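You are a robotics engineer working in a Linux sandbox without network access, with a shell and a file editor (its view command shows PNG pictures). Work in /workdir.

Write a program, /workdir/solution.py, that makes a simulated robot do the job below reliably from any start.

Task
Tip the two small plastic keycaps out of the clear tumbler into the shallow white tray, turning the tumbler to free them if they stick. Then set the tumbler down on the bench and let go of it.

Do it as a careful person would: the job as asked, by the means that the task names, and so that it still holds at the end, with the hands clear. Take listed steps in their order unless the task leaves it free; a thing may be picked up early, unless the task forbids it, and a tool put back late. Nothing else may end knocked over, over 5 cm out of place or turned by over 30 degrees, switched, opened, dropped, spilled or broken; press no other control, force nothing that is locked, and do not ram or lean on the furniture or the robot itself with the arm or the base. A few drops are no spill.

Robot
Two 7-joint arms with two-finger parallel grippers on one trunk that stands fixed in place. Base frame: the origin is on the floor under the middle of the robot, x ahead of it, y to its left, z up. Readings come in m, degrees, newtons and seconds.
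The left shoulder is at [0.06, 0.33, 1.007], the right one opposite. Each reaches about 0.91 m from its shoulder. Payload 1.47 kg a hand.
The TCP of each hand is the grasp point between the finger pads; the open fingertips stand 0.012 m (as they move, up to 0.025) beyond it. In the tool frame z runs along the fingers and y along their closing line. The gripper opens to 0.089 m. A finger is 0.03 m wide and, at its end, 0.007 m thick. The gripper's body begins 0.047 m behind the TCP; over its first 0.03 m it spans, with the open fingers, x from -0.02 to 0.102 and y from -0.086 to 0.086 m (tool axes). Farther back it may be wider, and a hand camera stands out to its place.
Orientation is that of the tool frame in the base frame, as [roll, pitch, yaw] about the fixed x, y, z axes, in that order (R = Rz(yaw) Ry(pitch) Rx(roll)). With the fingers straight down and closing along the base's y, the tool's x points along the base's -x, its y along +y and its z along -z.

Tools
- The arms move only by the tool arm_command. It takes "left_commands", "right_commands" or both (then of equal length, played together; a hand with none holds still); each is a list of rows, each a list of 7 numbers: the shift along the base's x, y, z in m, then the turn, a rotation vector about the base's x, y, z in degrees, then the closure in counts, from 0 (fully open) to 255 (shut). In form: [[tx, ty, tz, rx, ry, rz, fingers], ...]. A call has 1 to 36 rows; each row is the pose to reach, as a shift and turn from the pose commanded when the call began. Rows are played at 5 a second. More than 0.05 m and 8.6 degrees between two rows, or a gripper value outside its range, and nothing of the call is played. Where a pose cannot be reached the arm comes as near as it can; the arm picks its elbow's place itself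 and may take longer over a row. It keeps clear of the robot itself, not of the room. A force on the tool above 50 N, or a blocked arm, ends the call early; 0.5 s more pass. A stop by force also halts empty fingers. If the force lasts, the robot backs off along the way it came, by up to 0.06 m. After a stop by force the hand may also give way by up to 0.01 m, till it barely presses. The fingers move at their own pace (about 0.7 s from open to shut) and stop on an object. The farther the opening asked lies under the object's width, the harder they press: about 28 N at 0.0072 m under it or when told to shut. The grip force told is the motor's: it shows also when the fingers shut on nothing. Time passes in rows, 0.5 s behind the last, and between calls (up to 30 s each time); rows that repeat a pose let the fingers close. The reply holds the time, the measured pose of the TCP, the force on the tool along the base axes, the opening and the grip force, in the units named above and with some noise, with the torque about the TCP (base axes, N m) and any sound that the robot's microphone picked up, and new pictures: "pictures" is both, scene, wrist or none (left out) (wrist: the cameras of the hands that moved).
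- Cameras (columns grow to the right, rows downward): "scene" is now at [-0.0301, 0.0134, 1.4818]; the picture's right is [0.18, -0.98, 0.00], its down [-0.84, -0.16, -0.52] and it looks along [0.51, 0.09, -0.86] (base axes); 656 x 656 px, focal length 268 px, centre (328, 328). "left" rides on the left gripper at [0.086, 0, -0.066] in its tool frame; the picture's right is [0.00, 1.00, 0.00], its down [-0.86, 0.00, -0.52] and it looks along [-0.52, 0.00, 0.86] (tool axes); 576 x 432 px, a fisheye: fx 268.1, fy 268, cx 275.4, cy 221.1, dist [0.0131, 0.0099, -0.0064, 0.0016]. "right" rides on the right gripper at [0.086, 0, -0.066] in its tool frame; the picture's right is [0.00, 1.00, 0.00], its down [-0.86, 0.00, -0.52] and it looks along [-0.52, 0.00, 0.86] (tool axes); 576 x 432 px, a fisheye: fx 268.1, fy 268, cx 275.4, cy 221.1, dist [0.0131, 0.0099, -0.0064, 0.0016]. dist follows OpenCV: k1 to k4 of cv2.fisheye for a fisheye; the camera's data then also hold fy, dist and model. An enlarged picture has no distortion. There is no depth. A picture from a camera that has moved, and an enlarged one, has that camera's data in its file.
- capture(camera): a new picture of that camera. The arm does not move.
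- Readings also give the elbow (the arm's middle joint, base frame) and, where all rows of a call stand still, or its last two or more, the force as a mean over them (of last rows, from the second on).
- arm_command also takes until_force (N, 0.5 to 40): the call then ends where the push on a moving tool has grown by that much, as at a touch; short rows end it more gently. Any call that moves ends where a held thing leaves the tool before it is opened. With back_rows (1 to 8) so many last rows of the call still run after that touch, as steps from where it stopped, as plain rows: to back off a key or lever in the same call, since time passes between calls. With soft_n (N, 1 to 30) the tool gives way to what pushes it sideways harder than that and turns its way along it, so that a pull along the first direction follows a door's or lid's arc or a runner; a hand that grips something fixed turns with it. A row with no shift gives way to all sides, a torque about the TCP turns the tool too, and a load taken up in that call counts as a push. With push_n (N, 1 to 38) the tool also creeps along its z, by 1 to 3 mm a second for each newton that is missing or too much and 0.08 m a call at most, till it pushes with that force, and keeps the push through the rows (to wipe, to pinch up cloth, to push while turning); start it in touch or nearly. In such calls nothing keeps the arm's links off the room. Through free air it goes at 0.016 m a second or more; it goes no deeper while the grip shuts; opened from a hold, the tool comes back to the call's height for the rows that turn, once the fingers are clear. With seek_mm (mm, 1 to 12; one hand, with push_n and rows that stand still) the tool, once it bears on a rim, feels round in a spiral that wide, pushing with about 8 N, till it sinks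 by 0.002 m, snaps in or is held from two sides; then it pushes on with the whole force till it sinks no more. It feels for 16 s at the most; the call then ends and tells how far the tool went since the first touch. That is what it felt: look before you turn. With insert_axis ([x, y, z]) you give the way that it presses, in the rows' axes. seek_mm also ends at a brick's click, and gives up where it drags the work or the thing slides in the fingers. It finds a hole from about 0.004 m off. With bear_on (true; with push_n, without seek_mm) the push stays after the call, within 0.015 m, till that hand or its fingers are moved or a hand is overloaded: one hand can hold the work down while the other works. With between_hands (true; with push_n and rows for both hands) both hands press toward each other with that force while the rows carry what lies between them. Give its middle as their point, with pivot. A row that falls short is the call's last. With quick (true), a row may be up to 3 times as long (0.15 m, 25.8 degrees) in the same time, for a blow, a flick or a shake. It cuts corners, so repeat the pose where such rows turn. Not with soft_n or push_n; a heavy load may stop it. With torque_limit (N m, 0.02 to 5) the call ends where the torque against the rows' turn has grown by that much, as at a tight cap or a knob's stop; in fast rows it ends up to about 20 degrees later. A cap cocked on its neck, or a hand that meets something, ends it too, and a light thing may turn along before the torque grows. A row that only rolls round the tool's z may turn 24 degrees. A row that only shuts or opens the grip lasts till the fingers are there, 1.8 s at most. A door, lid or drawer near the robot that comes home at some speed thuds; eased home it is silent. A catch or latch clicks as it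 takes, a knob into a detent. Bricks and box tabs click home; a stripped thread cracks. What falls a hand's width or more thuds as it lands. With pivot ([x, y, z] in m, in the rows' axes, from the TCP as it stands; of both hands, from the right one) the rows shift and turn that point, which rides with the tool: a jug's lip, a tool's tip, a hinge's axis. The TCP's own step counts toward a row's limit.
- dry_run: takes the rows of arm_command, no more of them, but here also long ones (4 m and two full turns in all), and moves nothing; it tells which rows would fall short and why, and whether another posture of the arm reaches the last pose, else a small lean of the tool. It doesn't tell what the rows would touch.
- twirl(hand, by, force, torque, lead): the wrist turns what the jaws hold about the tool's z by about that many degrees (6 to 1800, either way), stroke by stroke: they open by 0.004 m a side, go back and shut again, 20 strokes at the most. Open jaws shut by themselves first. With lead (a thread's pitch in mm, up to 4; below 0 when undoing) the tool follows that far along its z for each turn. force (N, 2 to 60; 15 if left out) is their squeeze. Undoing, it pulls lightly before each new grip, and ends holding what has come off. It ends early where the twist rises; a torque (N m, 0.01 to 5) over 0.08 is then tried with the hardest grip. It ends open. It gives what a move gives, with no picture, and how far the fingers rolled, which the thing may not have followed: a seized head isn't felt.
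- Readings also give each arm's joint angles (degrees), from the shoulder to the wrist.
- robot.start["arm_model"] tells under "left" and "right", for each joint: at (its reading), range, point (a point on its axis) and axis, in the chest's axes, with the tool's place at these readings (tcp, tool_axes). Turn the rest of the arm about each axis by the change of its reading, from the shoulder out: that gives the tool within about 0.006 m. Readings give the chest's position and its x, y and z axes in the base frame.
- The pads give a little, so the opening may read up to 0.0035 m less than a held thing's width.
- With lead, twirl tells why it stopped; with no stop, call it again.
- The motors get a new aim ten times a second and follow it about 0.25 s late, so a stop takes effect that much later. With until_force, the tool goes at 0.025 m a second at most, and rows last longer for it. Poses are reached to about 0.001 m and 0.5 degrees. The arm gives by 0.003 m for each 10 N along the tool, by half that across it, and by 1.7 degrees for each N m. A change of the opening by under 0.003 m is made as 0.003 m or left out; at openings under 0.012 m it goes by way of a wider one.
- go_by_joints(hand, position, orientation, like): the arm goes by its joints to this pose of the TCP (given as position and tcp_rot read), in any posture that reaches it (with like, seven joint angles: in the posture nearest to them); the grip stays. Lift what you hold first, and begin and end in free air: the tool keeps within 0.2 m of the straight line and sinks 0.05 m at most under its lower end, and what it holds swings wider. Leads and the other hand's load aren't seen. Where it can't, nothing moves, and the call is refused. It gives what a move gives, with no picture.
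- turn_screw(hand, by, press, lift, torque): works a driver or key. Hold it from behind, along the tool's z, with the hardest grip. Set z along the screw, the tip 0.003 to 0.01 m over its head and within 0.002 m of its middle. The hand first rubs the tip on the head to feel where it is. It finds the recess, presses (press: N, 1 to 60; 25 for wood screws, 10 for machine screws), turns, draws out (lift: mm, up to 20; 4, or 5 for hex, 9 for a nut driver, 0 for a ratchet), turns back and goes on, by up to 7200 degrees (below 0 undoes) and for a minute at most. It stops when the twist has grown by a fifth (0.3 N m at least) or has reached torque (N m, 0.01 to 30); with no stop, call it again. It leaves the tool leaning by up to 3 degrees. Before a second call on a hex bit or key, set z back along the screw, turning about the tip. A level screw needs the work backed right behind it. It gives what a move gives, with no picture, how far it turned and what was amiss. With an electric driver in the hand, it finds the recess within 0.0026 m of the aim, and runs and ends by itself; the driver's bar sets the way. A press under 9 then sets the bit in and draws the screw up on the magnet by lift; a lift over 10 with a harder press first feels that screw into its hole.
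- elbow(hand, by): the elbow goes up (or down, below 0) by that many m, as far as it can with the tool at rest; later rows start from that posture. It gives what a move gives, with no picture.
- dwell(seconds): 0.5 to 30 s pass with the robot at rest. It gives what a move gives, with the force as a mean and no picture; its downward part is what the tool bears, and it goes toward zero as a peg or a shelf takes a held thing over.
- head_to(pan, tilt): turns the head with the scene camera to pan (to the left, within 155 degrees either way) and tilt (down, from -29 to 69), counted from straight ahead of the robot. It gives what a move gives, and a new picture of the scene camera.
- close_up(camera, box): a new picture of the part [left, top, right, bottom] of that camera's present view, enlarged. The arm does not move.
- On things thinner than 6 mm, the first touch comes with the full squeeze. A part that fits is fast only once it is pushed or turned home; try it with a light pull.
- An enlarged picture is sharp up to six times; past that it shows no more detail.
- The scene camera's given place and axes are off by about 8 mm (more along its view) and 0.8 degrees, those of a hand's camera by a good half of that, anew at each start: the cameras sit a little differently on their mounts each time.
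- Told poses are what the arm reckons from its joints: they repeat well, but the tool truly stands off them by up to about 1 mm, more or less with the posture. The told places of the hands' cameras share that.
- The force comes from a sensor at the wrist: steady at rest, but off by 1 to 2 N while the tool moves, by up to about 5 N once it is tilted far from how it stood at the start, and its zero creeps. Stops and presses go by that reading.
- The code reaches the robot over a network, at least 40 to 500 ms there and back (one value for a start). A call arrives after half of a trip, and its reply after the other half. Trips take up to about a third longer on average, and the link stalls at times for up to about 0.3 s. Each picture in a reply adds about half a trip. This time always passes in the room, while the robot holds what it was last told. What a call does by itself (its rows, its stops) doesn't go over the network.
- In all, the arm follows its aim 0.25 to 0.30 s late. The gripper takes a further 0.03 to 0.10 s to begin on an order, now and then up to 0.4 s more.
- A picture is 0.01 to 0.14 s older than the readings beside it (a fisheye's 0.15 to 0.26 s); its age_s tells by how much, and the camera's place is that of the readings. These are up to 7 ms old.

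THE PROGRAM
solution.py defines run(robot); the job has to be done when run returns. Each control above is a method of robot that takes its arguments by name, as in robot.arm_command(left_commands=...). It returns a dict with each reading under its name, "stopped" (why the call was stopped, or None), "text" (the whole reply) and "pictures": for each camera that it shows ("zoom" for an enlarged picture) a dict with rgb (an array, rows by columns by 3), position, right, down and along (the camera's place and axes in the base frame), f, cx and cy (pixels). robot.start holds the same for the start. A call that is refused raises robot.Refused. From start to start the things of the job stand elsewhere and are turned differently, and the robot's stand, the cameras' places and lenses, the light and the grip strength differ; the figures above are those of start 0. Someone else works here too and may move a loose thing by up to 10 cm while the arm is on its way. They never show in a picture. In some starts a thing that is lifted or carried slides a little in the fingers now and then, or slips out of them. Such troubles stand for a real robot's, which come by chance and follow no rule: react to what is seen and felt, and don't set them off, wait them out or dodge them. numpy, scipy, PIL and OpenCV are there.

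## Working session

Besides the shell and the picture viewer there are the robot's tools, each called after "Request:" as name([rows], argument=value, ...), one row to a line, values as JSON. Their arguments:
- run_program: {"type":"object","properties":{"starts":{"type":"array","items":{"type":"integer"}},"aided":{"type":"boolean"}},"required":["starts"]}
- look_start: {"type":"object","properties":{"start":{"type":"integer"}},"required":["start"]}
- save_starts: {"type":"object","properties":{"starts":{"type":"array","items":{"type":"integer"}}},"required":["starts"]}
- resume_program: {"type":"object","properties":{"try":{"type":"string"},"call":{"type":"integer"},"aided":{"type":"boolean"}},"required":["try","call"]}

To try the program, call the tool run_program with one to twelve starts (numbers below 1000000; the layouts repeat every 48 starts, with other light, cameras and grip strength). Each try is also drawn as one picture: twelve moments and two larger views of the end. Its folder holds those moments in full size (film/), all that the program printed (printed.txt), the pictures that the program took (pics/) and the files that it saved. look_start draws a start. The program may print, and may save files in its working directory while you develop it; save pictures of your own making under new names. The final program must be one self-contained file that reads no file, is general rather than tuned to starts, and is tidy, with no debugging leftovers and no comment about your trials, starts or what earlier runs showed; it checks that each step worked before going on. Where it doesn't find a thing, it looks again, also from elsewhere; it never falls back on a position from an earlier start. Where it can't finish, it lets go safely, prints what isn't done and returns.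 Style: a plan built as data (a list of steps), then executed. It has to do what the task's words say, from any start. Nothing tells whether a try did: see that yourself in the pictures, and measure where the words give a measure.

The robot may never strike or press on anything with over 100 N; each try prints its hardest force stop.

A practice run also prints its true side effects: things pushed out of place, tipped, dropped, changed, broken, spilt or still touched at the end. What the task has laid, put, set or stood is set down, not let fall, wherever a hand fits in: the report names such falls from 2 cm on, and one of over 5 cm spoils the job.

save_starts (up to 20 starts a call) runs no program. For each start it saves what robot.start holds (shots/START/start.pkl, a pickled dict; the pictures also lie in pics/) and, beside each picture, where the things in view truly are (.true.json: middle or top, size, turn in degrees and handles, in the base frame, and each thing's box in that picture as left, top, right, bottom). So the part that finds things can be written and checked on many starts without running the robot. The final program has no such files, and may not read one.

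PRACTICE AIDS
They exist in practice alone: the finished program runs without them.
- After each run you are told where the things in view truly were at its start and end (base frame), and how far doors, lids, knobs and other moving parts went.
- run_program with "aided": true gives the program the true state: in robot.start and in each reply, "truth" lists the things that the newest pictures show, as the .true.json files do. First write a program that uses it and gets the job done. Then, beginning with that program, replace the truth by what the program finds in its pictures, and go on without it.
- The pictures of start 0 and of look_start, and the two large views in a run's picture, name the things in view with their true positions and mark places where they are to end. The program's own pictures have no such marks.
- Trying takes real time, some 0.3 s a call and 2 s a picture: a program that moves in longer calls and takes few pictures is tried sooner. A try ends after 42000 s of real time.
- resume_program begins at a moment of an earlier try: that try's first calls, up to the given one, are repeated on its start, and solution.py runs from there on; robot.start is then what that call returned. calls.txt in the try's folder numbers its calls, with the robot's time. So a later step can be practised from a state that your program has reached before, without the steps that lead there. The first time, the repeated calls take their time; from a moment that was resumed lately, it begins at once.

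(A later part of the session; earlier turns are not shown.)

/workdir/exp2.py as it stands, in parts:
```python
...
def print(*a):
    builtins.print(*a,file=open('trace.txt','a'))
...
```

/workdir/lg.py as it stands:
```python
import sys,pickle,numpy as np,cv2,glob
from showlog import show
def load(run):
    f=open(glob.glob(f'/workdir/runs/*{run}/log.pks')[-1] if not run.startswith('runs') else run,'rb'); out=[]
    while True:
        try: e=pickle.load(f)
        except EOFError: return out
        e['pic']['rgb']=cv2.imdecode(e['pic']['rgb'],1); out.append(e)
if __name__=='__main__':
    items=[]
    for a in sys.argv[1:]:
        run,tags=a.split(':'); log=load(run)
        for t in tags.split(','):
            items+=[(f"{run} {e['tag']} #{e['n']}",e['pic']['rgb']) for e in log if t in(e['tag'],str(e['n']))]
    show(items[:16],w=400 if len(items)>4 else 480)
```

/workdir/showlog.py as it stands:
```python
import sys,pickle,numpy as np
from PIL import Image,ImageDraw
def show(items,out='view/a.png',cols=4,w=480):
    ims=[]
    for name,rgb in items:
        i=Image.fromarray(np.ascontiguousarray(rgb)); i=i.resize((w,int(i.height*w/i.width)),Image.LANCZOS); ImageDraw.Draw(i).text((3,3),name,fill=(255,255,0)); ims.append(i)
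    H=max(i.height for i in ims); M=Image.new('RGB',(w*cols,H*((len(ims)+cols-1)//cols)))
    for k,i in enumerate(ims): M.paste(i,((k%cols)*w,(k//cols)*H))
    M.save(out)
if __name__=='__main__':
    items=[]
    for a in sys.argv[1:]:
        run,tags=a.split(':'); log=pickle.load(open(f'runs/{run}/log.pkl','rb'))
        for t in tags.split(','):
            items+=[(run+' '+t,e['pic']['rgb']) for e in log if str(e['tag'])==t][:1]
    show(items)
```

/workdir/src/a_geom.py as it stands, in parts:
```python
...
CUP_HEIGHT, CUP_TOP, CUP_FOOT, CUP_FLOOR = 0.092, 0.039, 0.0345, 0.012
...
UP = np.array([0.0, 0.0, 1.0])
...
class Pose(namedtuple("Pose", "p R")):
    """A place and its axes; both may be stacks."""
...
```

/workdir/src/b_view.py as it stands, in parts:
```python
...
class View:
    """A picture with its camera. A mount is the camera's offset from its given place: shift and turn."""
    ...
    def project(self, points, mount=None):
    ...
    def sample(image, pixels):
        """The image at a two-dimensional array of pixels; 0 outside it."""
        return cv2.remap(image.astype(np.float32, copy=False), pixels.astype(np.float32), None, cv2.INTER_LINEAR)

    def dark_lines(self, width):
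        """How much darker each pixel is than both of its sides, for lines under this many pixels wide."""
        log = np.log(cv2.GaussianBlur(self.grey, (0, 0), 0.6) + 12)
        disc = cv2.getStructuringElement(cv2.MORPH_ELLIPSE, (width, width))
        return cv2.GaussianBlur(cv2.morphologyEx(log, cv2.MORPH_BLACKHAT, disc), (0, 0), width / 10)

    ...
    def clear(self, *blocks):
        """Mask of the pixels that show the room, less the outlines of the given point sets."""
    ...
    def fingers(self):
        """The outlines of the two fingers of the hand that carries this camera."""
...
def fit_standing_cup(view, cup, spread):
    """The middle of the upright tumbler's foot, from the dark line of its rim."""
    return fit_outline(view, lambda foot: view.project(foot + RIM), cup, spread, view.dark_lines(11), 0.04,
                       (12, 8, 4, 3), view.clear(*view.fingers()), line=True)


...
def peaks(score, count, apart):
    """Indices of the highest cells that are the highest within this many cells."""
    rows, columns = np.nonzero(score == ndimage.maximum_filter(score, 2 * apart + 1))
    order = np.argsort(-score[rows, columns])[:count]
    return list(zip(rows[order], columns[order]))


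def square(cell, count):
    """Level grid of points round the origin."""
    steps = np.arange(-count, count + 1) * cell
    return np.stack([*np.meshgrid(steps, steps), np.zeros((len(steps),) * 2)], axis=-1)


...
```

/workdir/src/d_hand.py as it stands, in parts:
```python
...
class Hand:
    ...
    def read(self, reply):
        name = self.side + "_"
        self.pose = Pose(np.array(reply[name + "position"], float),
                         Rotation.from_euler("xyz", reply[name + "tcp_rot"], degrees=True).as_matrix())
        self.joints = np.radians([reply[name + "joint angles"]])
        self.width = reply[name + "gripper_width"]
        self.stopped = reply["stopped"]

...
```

Request:
run_program(starts=[144,145,146,147,148,149,150,151,152], aided=true)

```text
start 144: the program ran to its end; ended at 142 s after 92 calls; force stops 0; side effects: none; picture: runs/012_start144/film.png
truly, at the start (base frame, m): tumbler middle [0.7, 0.12, 0.786], turned 180.0 degrees; weighing tray middle [0.658, -0.042, 0.747], turned 164.0 degrees
truly, at the end (base frame, m): tumbler middle [0.699, 0.12, 0.786], turned 179.0 degrees; weighing tray middle [0.658, -0.042, 0.747], turned 164.0 degrees; spare keycap middle [0.655, -0.066, 0.751], turned -19.0 degrees; spare keycap middle [0.669, -0.042, 0.749], turned -41.0 degrees
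truly, parts that move: charger lid turns from 0 (shut) to 110 (open) degrees: -0 at the start, -0 to -0 on the way, -0 at the end
Could not reach over the tumbler: the tumbler is not where it was.
Done: both keycaps lie in the tray and the tumbler stands on the bench.

start 145: the program ran to its end; ended at 201 s after 156 calls; force stops 0; side effects: none; picture: runs/012_start145/film.png
truly, at the start (base frame, m): tumbler middle [0.7, 0.07, 0.786], turned 180.0 degrees; weighing tray middle [0.582, -0.108, 0.747], turned -72.0 degrees
truly, at the end (base frame, m): tumbler middle [0.7, 0.07, 0.786], turned -179.0 degrees; weighing tray middle [0.582, -0.108, 0.747], turned -72.0 degrees; spare keycap middle [0.581, -0.113, 0.751], turned -147.0 degrees; spare keycap middle [0.591, -0.099, 0.751], turned 9.0 degrees
truly, parts that move: small computer's power button slides from 0 (shut) to 2 (open) mm: -0 at the start, -0 to -0 on the way, -0 at the end; charger lid turns from 0 (shut) to 110 (open) degrees: -0 at the start, -0 to -0 on the way, -0 at the end
Could not carry it to the tray: the tray is not where it was.
Done: both keycaps lie in the tray and the tumbler stands on the bench.

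start 146: the program ran to its end; ended at 170 s after 80 calls; force stops 0; side effects: none; picture: runs/012_start146/film.png
truly, at the start (base frame, m): tumbler middle [0.75, 0.17, 0.786], turned 180.0 degrees; weighing tray middle [0.695, -0.224, 0.747], turned 7.0 degrees
truly, at the end (base frame, m): tumbler middle [0.75, 0.17, 0.786], turned 180.0 degrees; weighing tray middle [0.695, -0.224, 0.747], turned 7.0 degrees; spare keycap middle [0.75, 0.158, 0.757], turned 180.0 degrees; spare keycap middle [0.75, 0.182, 0.757], turned 180.0 degrees
Could not reach over the tumbler: the tumbler is not where it was.
Could not reach over the tumbler: the tumbler is not where it was.
Could not reach over the tumbler: the tumbler is not where it was.
Could not reach over the tumbler: the tumbler is not where it was.
Could not reach over the tumbler: the tumbler is not where it was.
Could not reach over the tumbler: the tumbler is not where it was.
Not done: the orange keycap is not seen in the tray.
Not done: the blue keycap is not seen in the tray.

start 147: the program ran to its end; ended at 161 s after 119 calls; force stops 0; side effects: none; picture: runs/012_start147/film.png
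truly, at the start (base frame, m): tumbler middle [0.7, 0.07, 0.786], turned 180.0 degrees; weighing tray middle [0.662, -0.247, 0.747], turned -53.0 degrees
truly, at the end (base frame, m): tumbler middle [0.699, 0.07, 0.786], turned -180.0 degrees; weighing tray middle [0.662, -0.247, 0.747], turned -53.0 degrees; spare keycap middle [0.659, -0.264, 0.749], turned -28.0 degrees; spare keycap middle [0.673, -0.248, 0.749], turned -68.0 degrees
truly, parts that move: charger lid turns from 0 (shut) to 110 (open) degrees: -0 at the start, -0 to -0 on the way, -0 at the end; small computer's power button slides from 0 (shut) to 2 (open) mm: -0 at the start, -0 to -0 on the way, -0 at the end; ink pad lid turns from 0 (shut) to 178 (open) degrees: 178 at the start, 178 to 178 on the way, 178 at the end
Done: both keycaps lie in the tray and the tumbler stands on the bench.

start 148: the program ran to its end; ended at 204 s after 140 calls; force stops 0; side effects: weighing tray was pushed out of place; picture: runs/012_start148/film.png
truly, at the start (base frame, m): tumbler middle [0.7, 0.17, 0.786], turned 180.0 degrees; weighing tray middle [0.595, -0.163, 0.747], turned 92.0 degrees
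truly, at the end (base frame, m): tumbler middle [0.568, -0.299, 0.786], turned 173.0 degrees; weighing tray middle [0.6, -0.069, 0.747], turned 79.0 degrees; spare keycap middle [0.605, -0.049, 0.749], turned 113.0 degrees; spare keycap middle [0.603, -0.072, 0.751], turned 92.0 degrees
truly, parts that move: small computer's power button slides from 0 (shut) to 2 (open) mm: -0 at the start, -0 to -0 on the way, -0 at the end; ink pad lid turns from 0 (shut) to 178 (open) degrees: 178 at the start, 178 to 178 on the way, 178 at the end
Could not carry it to the tray: the tumbler is not in the fingers.
Done: both keycaps lie in the tray and the tumbler stands on the bench.

start 149: the program ran to its end; ended at 95 s after 66 calls; force stops 0; side effects: glass tipped; picture: runs/012_start149/film.png
truly, at the start (base frame, m): tumbler middle [0.7, 0.12, 0.786], turned 180.0 degrees; weighing tray middle [0.668, -0.03, 0.747], turned -161.0 degrees
truly, at the end (base frame, m): tumbler middle [0.648, -0.061, 0.786], turned 126.0 degrees; weighing tray middle [0.668, -0.03, 0.747], turned -161.0 degrees
truly, parts that move: charger lid turns from 0 (shut) to 110 (open) degrees: -0 at the start, -0 to -0 on the way, -0 at the end; small computer's power button slides from 0 (shut) to 2 (open) mm: -0 at the start, -0 to -0 on the way, -0 at the end; ink pad lid turns from 0 (shut) to 178 (open) degrees: 178 at the start, 178 to 178 on the way, 178 at the end
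Could not tip the keycaps out: the tumbler is not in the fingers.
Done: both keycaps lie in the tray and the tumbler stands on the bench.

start 150: the program ran to its end; ended at 146 s after 102 calls; force stops 0; side effects: none; picture: runs/012_start150/film.png
truly, at the start (base frame, m): tumbler middle [0.7, 0.12, 0.786], turned 180.0 degrees; weighing tray middle [0.689, -0.187, 0.747], turned 57.0 degrees
truly, at the end (base frame, m): tumbler middle [0.699, 0.12, 0.786], turned 173.0 degrees; weighing tray middle [0.689, -0.187, 0.747], turned 57.0 degrees; spare keycap middle [0.679, -0.188, 0.751], turned -27.0 degrees; spare keycap middle [0.694, -0.184, 0.751], turned -131.0 degrees
truly, parts that move: charger lid turns from 0 (shut) to 110 (open) degrees: -0 at the start, -0 to -0 on the way, -0 at the end; small computer's power button slides from 0 (shut) to 2 (open) mm: -0 at the start, -0 to -0 on the way, -0 at the end; ink pad lid turns from 0 (shut) to 178 (open) degrees: 178 at the start, 178 to 178 on the way, 178 at the end
Done: both keycaps lie in the tray and the tumbler stands on the bench.

start 151: the program ran to its end; ended at 197 s after 128 calls; force stops 0; side effects: none; picture: runs/012_start151/film.png
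truly, at the start (base frame, m): tumbler middle [0.7, 0.07, 0.786], turned 180.0 degrees; weighing tray middle [0.842, 0.05, 0.747], turned -39.0 degrees
truly, at the end (base frame, m): tumbler middle [0.7, 0.071, 0.786], turned -171.0 degrees; weighing tray middle [0.842, 0.05, 0.747], turned -39.0 degrees; spare keycap middle [0.854, 0.086, 0.749], turned 141.0 degrees; spare keycap middle [0.846, 0.069, 0.753], turned 126.0 degrees
truly, parts that move: charger lid turns from 0 (shut) to 110 (open) degrees: -0 at the start, -0 to -0 on the way, -0 at the end; small computer's power button slides from 0 (shut) to 2 (open) mm: -0 at the start, -0 to -0 on the way, -0 at the end; ink pad lid turns from 0 (shut) to 178 (open) degrees: 178 at the start, 178 to 178 on the way, 178 at the end
Done: both keycaps lie in the tray and the tumbler stands on the bench.

start 152: the program ran to its end; ended at 164 s after 120 calls; force stops 0; side effects: none; picture: runs/012_start152/film.png
truly, at the start (base frame, m): tumbler middle [0.7, 0.17, 0.786], turned 180.0 degrees; weighing tray middle [0.581, -0.2, 0.747], turned -8.0 degrees
truly, at the end (base frame, m): tumbler middle [0.7, 0.171, 0.786], turned 180.0 degrees; weighing tray middle [0.581, -0.2, 0.747], turned -8.0 degrees; spare keycap middle [0.584, -0.205, 0.751], turned -16.0 degrees; spare keycap middle [0.573, -0.203, 0.751], turned -17.0 degrees
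truly, parts that move: small computer's power button slides from 0 (shut) to 2 (open) mm: -0 at the start, -0 to -0 on the way, -0 at the end; charger lid turns from 0 (shut) to 110 (open) degrees: -0 at the start, -0 to -0 on the way, -0 at the end
Could not come down to it: the tumbler is not where it was.
Done: both keycaps lie in the tray and the tumbler stands on the bench.
```

```bash
cd /workdir && python3 sm.py 012
```

```text
144 reach_FAILED_#7 R-10c0.84 slip4/1@48t97 fell 102,105 wall 20/z11 41/z9
145 R78c0.83 carry_FAILED_#38 R-13c0.83 fell 107,107 wall 42/z11 33/z11
146 reach_FAILED_#14 reach_FAILED_#27 reach_FAILED_#40 reach_FAILED_#53 reach_FAILED_#66 reach_FAILED_#79 fell  wall -328/z17 -352/z17
147 R-11c0.82 dry dry fell 104,108 wall 31/z9 36/z9
148 R69c0.88 slip15/3@15t3 carry_FAILED_#48 L-6c0.84 slip5/3@84t55 fell 106,109 wall 43/z9 40/z11
149 REFUSED go_by_joints it found no way there; nothing moved L27c0.97 slip4/2@41t93 tip_FAILED_#47 fell  wall 15/z25 -3/z31
150 R-11c0.84 slip15/2@15t2 slip15/6@63t92 fell 107,107 wall 36/z11 41/z11
151 L9c1.33 slip4/2@48t56 STOP75 dry STOP82 dry dry STOP91 slip7/6@103t39 fell 107,107 wall 8/z9 27/z13
152 R67c1.01 descend_FAILED_#9 R-7c0.95 slip4/3@62t94 fell 103,106 wall 39/z11 40/z11
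```

```bash
cd /workdir && head -4 runs/012_start146/trace.txt | cut -c1-160; grep -E "^(survey|reach|check)" runs/012_start149/trace.txt runs/012_start148/trace.txt| cut -d: -f2 | cut -c1-150; python3 - <<'EOF'
from lg import *
a=load('012_start146'); b=load('012_start149'); c=load('012_start148')
print([(e['tag'][:4],e['n']) for e in a[:10]]); print([(e['tag'][:4],e['n']) for e in b[-14:]])
i=[k for k,e in enumerate(c) if e['n']>=48][0]
sel=[a[1],a[7],a[8]]+[e for e in b if e['n']==47]+[b[-3],b[-2],c[i],c[i+2]]
show([(f"{e['tag']} #{e['n']}",e['pic']['rgb']) for e in sel],w=420)
EOF
```

```text
MODE dropup
clear_view ok #2 t=8 cpu 0.0 
survey ok #11 t=21 cpu 1.9 cup [783.9 153.5 740. ] tray [ 698.1 -225.3  740. ] 7 caps [] || tray err [ 3.1 -1.3  0. ] cup err [ 33.9 -16.5   0. ] caps []
reach FAILED #14 t=29 cpu 0.9 cup [783.9 153.5 740. ] tray [ 698.1 -225.3  740. ] 7 caps [] || tray err [ 3.1 -1.3  0. ] cup err [ 33.9 -16.5   0. ] caps [[101,
survey ok #4 t=8 cpu 0.6 cup [696.5 118.2 740. ] tray [666.9 -31.2 740. ] 19 caps [] || tray err [-1.1 -1.2  0. ] cup err [-3.5 -1.8  0. ] caps []
reach ok #7 t=16 cpu 1.2 cup [700.1 117.8 740.6] tray [670.5 -31.6 740.6] 19 caps [] || tray err [ 2.5 -1.6  0.6] cup err [ 0.1 -2.2  0.6] caps [[-75,
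survey ok #66 t=95 cpu 2.8 cup [ 826.9 -204.9  740.6] tray [673.3 -31.3 740.6] 19 caps ['orange', 'blue'] || tray err [ 5.3 -1.3  0.6] cup err [ 178.9
survey ok #4 t=8 cpu 0.5 cup [710.8 189.7 740. ] tray [ 602.4 -146.1  740. ] 91 caps [] || tray err [ 7.4 16.9  0. ] cup err [10.8 19.7  0. ] caps []
reach ok #6 t=14 cpu 1.1 cup [701.  169.1 738.6] tray [ 592.7 -166.7  738.6] 91 caps [] || tray err [-2.3 -3.7 -1.4] cup err [ 1.  -0.9 -1.4] caps [[3
survey ok #54 t=72 cpu 0.5 cup [ 564.5 -303.7  738.6] tray [598.6 -72.  738.6] 79 caps [] || tray err [-1.4 -3.  -1.4] cup err [-2.5 -5.7 -1.4] caps [
reach ok #56 t=79 cpu 0.9 cup [ 565.4 -298.7  740.2] tray [599.5 -67.  740.2] 79 caps [] || tray err [-0.5  2.   0.2] cup err [-1.6 -0.7  0.2] caps [[
check ok #140 t=202 cpu 0.6 cup [ 565.5 -299.   740.2] tray [599.1 -67.1 740.2] 79 caps ['orange', 'blue'] || tray err [-0.9  1.9  0.2] cup err [-2.5 
[('surv', 3), ('surv', 4), ('surv', 5), ('surv', 6), ('surv', 7), ('surv', 8), ('surv', 10), ('reac', 13), ('reac', 14), ('surv', 16)]
[('tip', 41), ('tip', 43), ('tip', 47), ('surv', 52), ('surv', 53), ('surv', 54), ('surv', 55), ('surv', 56), ('surv', 57), ('surv', 58), ('surv', 59), ('surv', 60), ('surv', 62), ('surv', 65)]
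```

View /workdir/view/a.png

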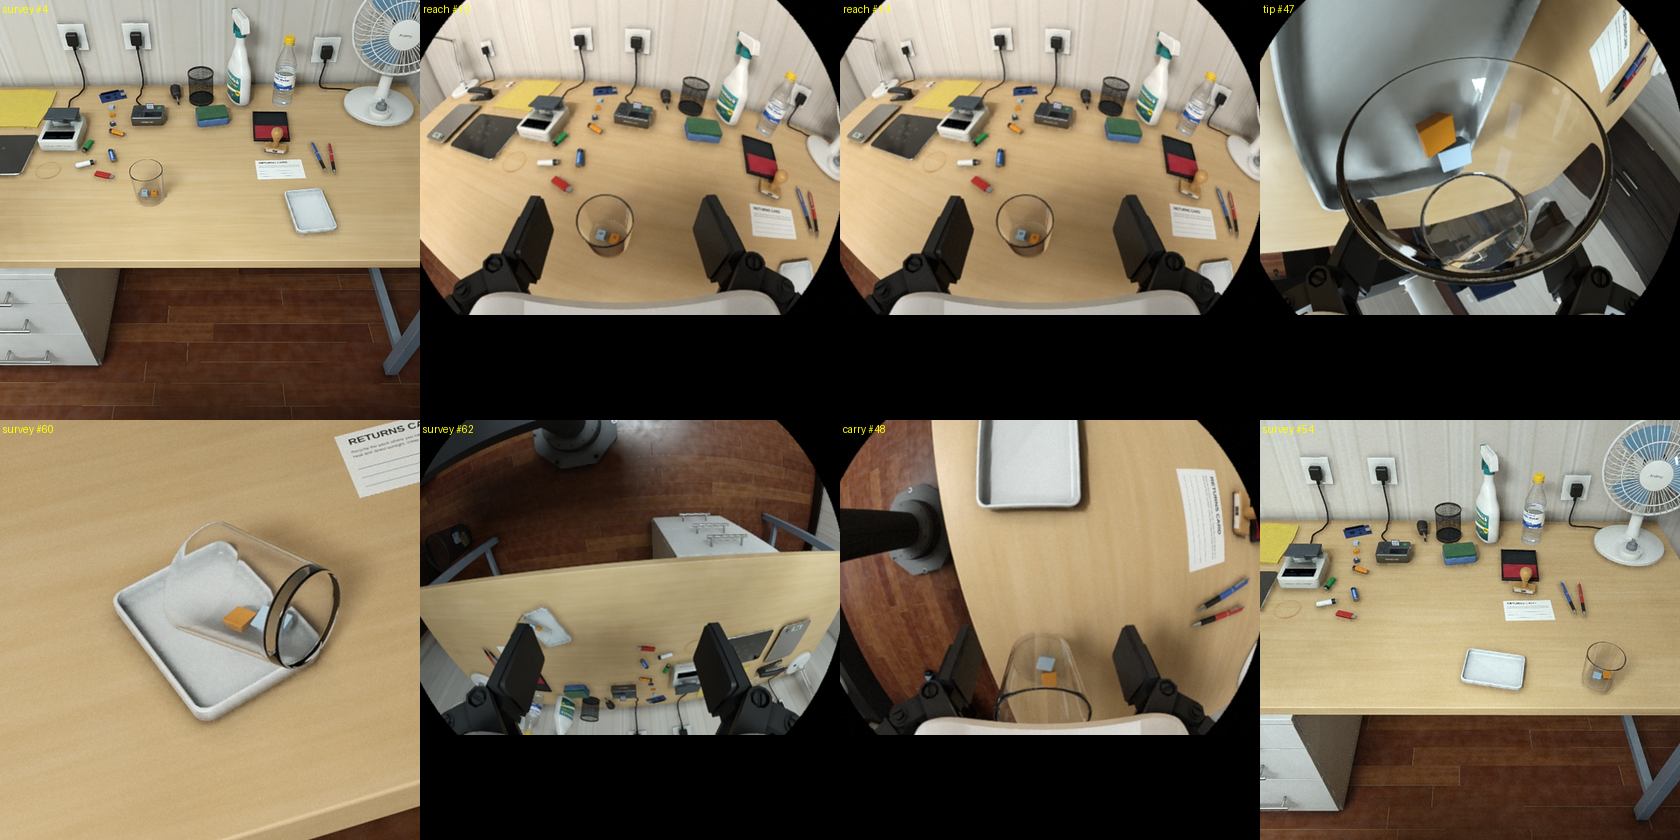

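```bash
cd /workdir && cat > t17.py <<'EOF'
exec(open('src/a_geom.py').read()); exec(open('src/b_view.py').read())
from lg import load,show
import glob,sys,time,pickle,os
np.set_printoptions(precision=3,suppress=True,linewidth=200)
if not os.path.exists('views.pkl') or len(sys.argv)>1:
    V=[]
    for f in sorted(glob.glob('runs/*/log.pks')):
        seen=set()
        for e in load(f):
            if e['tag'] not in('survey','check','reach','descend') or e['cam']=='scene' or (e['cam']=='zoom' and e['pic']['f']>1000): continue
            key=(e['tag'],e['cam'],tuple(np.round(e['pic']['along'],1)),round(e['pic']['position'][2],1))
            if key in seen: continue
            seen.add(key); e['run']=f.split('/')[1]; V.append(e)
    pickle.dump(V,open('views.pkl','wb'))
V=pickle.load(open('views.pkl','rb'))
def cands(view, middle, half):
    cell = 0.0015
    places = middle + CUP_HEIGHT * UP + square(cell, round(half / cell))
    lines = view.sample(np.minimum(view.dark_lines(11), 0.15) * view.clear(*view.fingers()), view.project(places))
    off = np.linalg.norm(square(cell, 36), axis=-1) - CUP_TOP
    ring, beside = np.exp(-(off / 0.002) ** 2), np.exp(-((abs(off) - 0.007) / 0.003) ** 2)
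    score = cv2.filter2D(lines, -1, ring / ring.sum() - beside / beside.sum(), borderType=cv2.BORDER_CONSTANT)
    for index in peaks(score, 4, 12):
        fit = fit_standing_cup(view, places[index] - CUP_HEIGHT * UP, (0.01, 0.01, 0.01))
        grey = view.sample(view.grey, view.project(fit.values + CUP_HEIGHT * UP + square(cell, 36)))
        yield fit.values,[score[index],fit.support,fit.seen,np.median(grey[off < -0.006])/(1+np.median(grey[off > 0.006])),fit.values[2]-.74]
if __name__=='__main__':
  R={}
  for e in V:
    v=View(e['pic'],e['pose'] and Pose(*e['pose'])); v.mount=e['mount'] if e['mount'] is not None else v.mount
    t=[t for t in e['truth'] if t['name']=='tumbler']; c=np.array(t[0]['centre'])-.046*UP if t and t[0]['tilt']<5 else np.array([9,9,9.])
    kind='head' if e['cam']=='zoom' else 'lookout' if e['tag'] in('survey','check') else 'hand'
    for p,s in cands(v,*((c,.16) if kind=='hand' else (np.array([.72,0,.74]),.42))):
        R.setdefault((kind,np.linalg.norm((p-c)[:2])<.045),[]).append((e['run'],e['n'],s))
  for k,r in sorted(R.items()):
    a=np.array([x[2] for x in r]); print(k,len(a),'min',a.min(0),'p5',np.percentile(a,5,axis=0),'max',a.max(0))
    for x in sorted(r,key=lambda x:x[2][0]*x[2][1]*(1 if k[1] else -1))[:4]: print('    ',x[0],x[1],np.array(x[2]))
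EOF
python3 t17.py
```

```text
('hand', np.False_) 411 min [ 0.011  0.167  0.183  0.276 -0.009] p5 [ 0.018  0.279  0.779  0.586 -0.004] max [0.037 0.892 1.    1.61  0.011]
     012_start151 10 [ 0.034  0.817  1.     0.821 -0.001]
     009_start51 10 [ 0.035  0.767  1.     0.868 -0.003]
     008_start16 8 [ 0.037  0.723  0.542  1.588 -0.003]
     011_start65 10 [ 0.035  0.758  1.     0.804 -0.002]
('hand', np.True_) 141 min [ 0.019  0.292  1.     0.763 -0.008] p5 [ 0.078  0.925  1.     0.806 -0.003] max [0.116 1.    1.    1.251 0.012]
     009_start52 6 [ 0.019  0.292  1.     0.779 -0.002]
     012_start152 6 [ 0.021  0.3    1.     0.763 -0.001]
     011_start61 10 [ 0.027  0.425  1.     1.251 -0.003]
     009_start53 10 [ 0.064  0.875  1.     0.989 -0.002]
('head', np.False_) 280 min [ 0.025  0.333  1.     0.056 -0.011] p5 [ 0.026  0.433  1.     0.13  -0.008] max [0.065 1.    1.    1.56  0.01 ]
     012_start146 4 [0.065 0.692 1.    0.985 0.002]
     012_start147 4 [0.041 1.    1.    0.676 0.003]
     009_start51 4 [0.04  1.    1.    0.694 0.002]
     012_start147 118 [0.04  1.    1.    0.689 0.003]
('head', np.True_) 88 min [ 0.05   0.958  0.492  0.905 -0.005] p5 [ 0.079  0.979  1.     0.949 -0.003] max [0.104 1.    1.    1.131 0.008]
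     008_start18 119 [0.05  1.    0.492 1.124 0.   ]
     008_start18 104 [0.051 1.    0.508 1.131 0.   ]
     012_start146 8 [0.057 0.977 0.725 1.107 0.002]
     012_start151 127 [ 0.074  0.975  1.     1.031 -0.   ]
('lookout', np.False_) 30 min [ 0.025  0.458  0.617  0.303 -0.009] p5 [ 0.025  0.473  0.949  0.574 -0.006] max [0.042 0.958 1.    1.842 0.008]
     008_start18 125 [0.042 0.808 1.    0.645 0.001]
     008_start18 110 [0.039 0.858 1.    0.669 0.002]
     012_start149 65 [0.037 0.875 1.    0.642 0.001]
     012_start146 10 [0.037 0.867 0.942 0.83  0.007]
('lookout', np.True_) 6 min [ 0.063  0.833  1.     0.932 -0.002] p5 [ 0.063  0.833  1.     0.933 -0.002] max [0.084 1.    1.    0.978 0.003]
     008_start18 125 [ 0.063  0.833  1.     0.932 -0.001]
     008_start18 110 [0.064 0.833 1.    0.936 0.001]
     007_start11 86 [0.069 0.9   1.    0.978 0.003]
     012_start146 10 [ 0.072  0.883  1.     0.978 -0.002]
```

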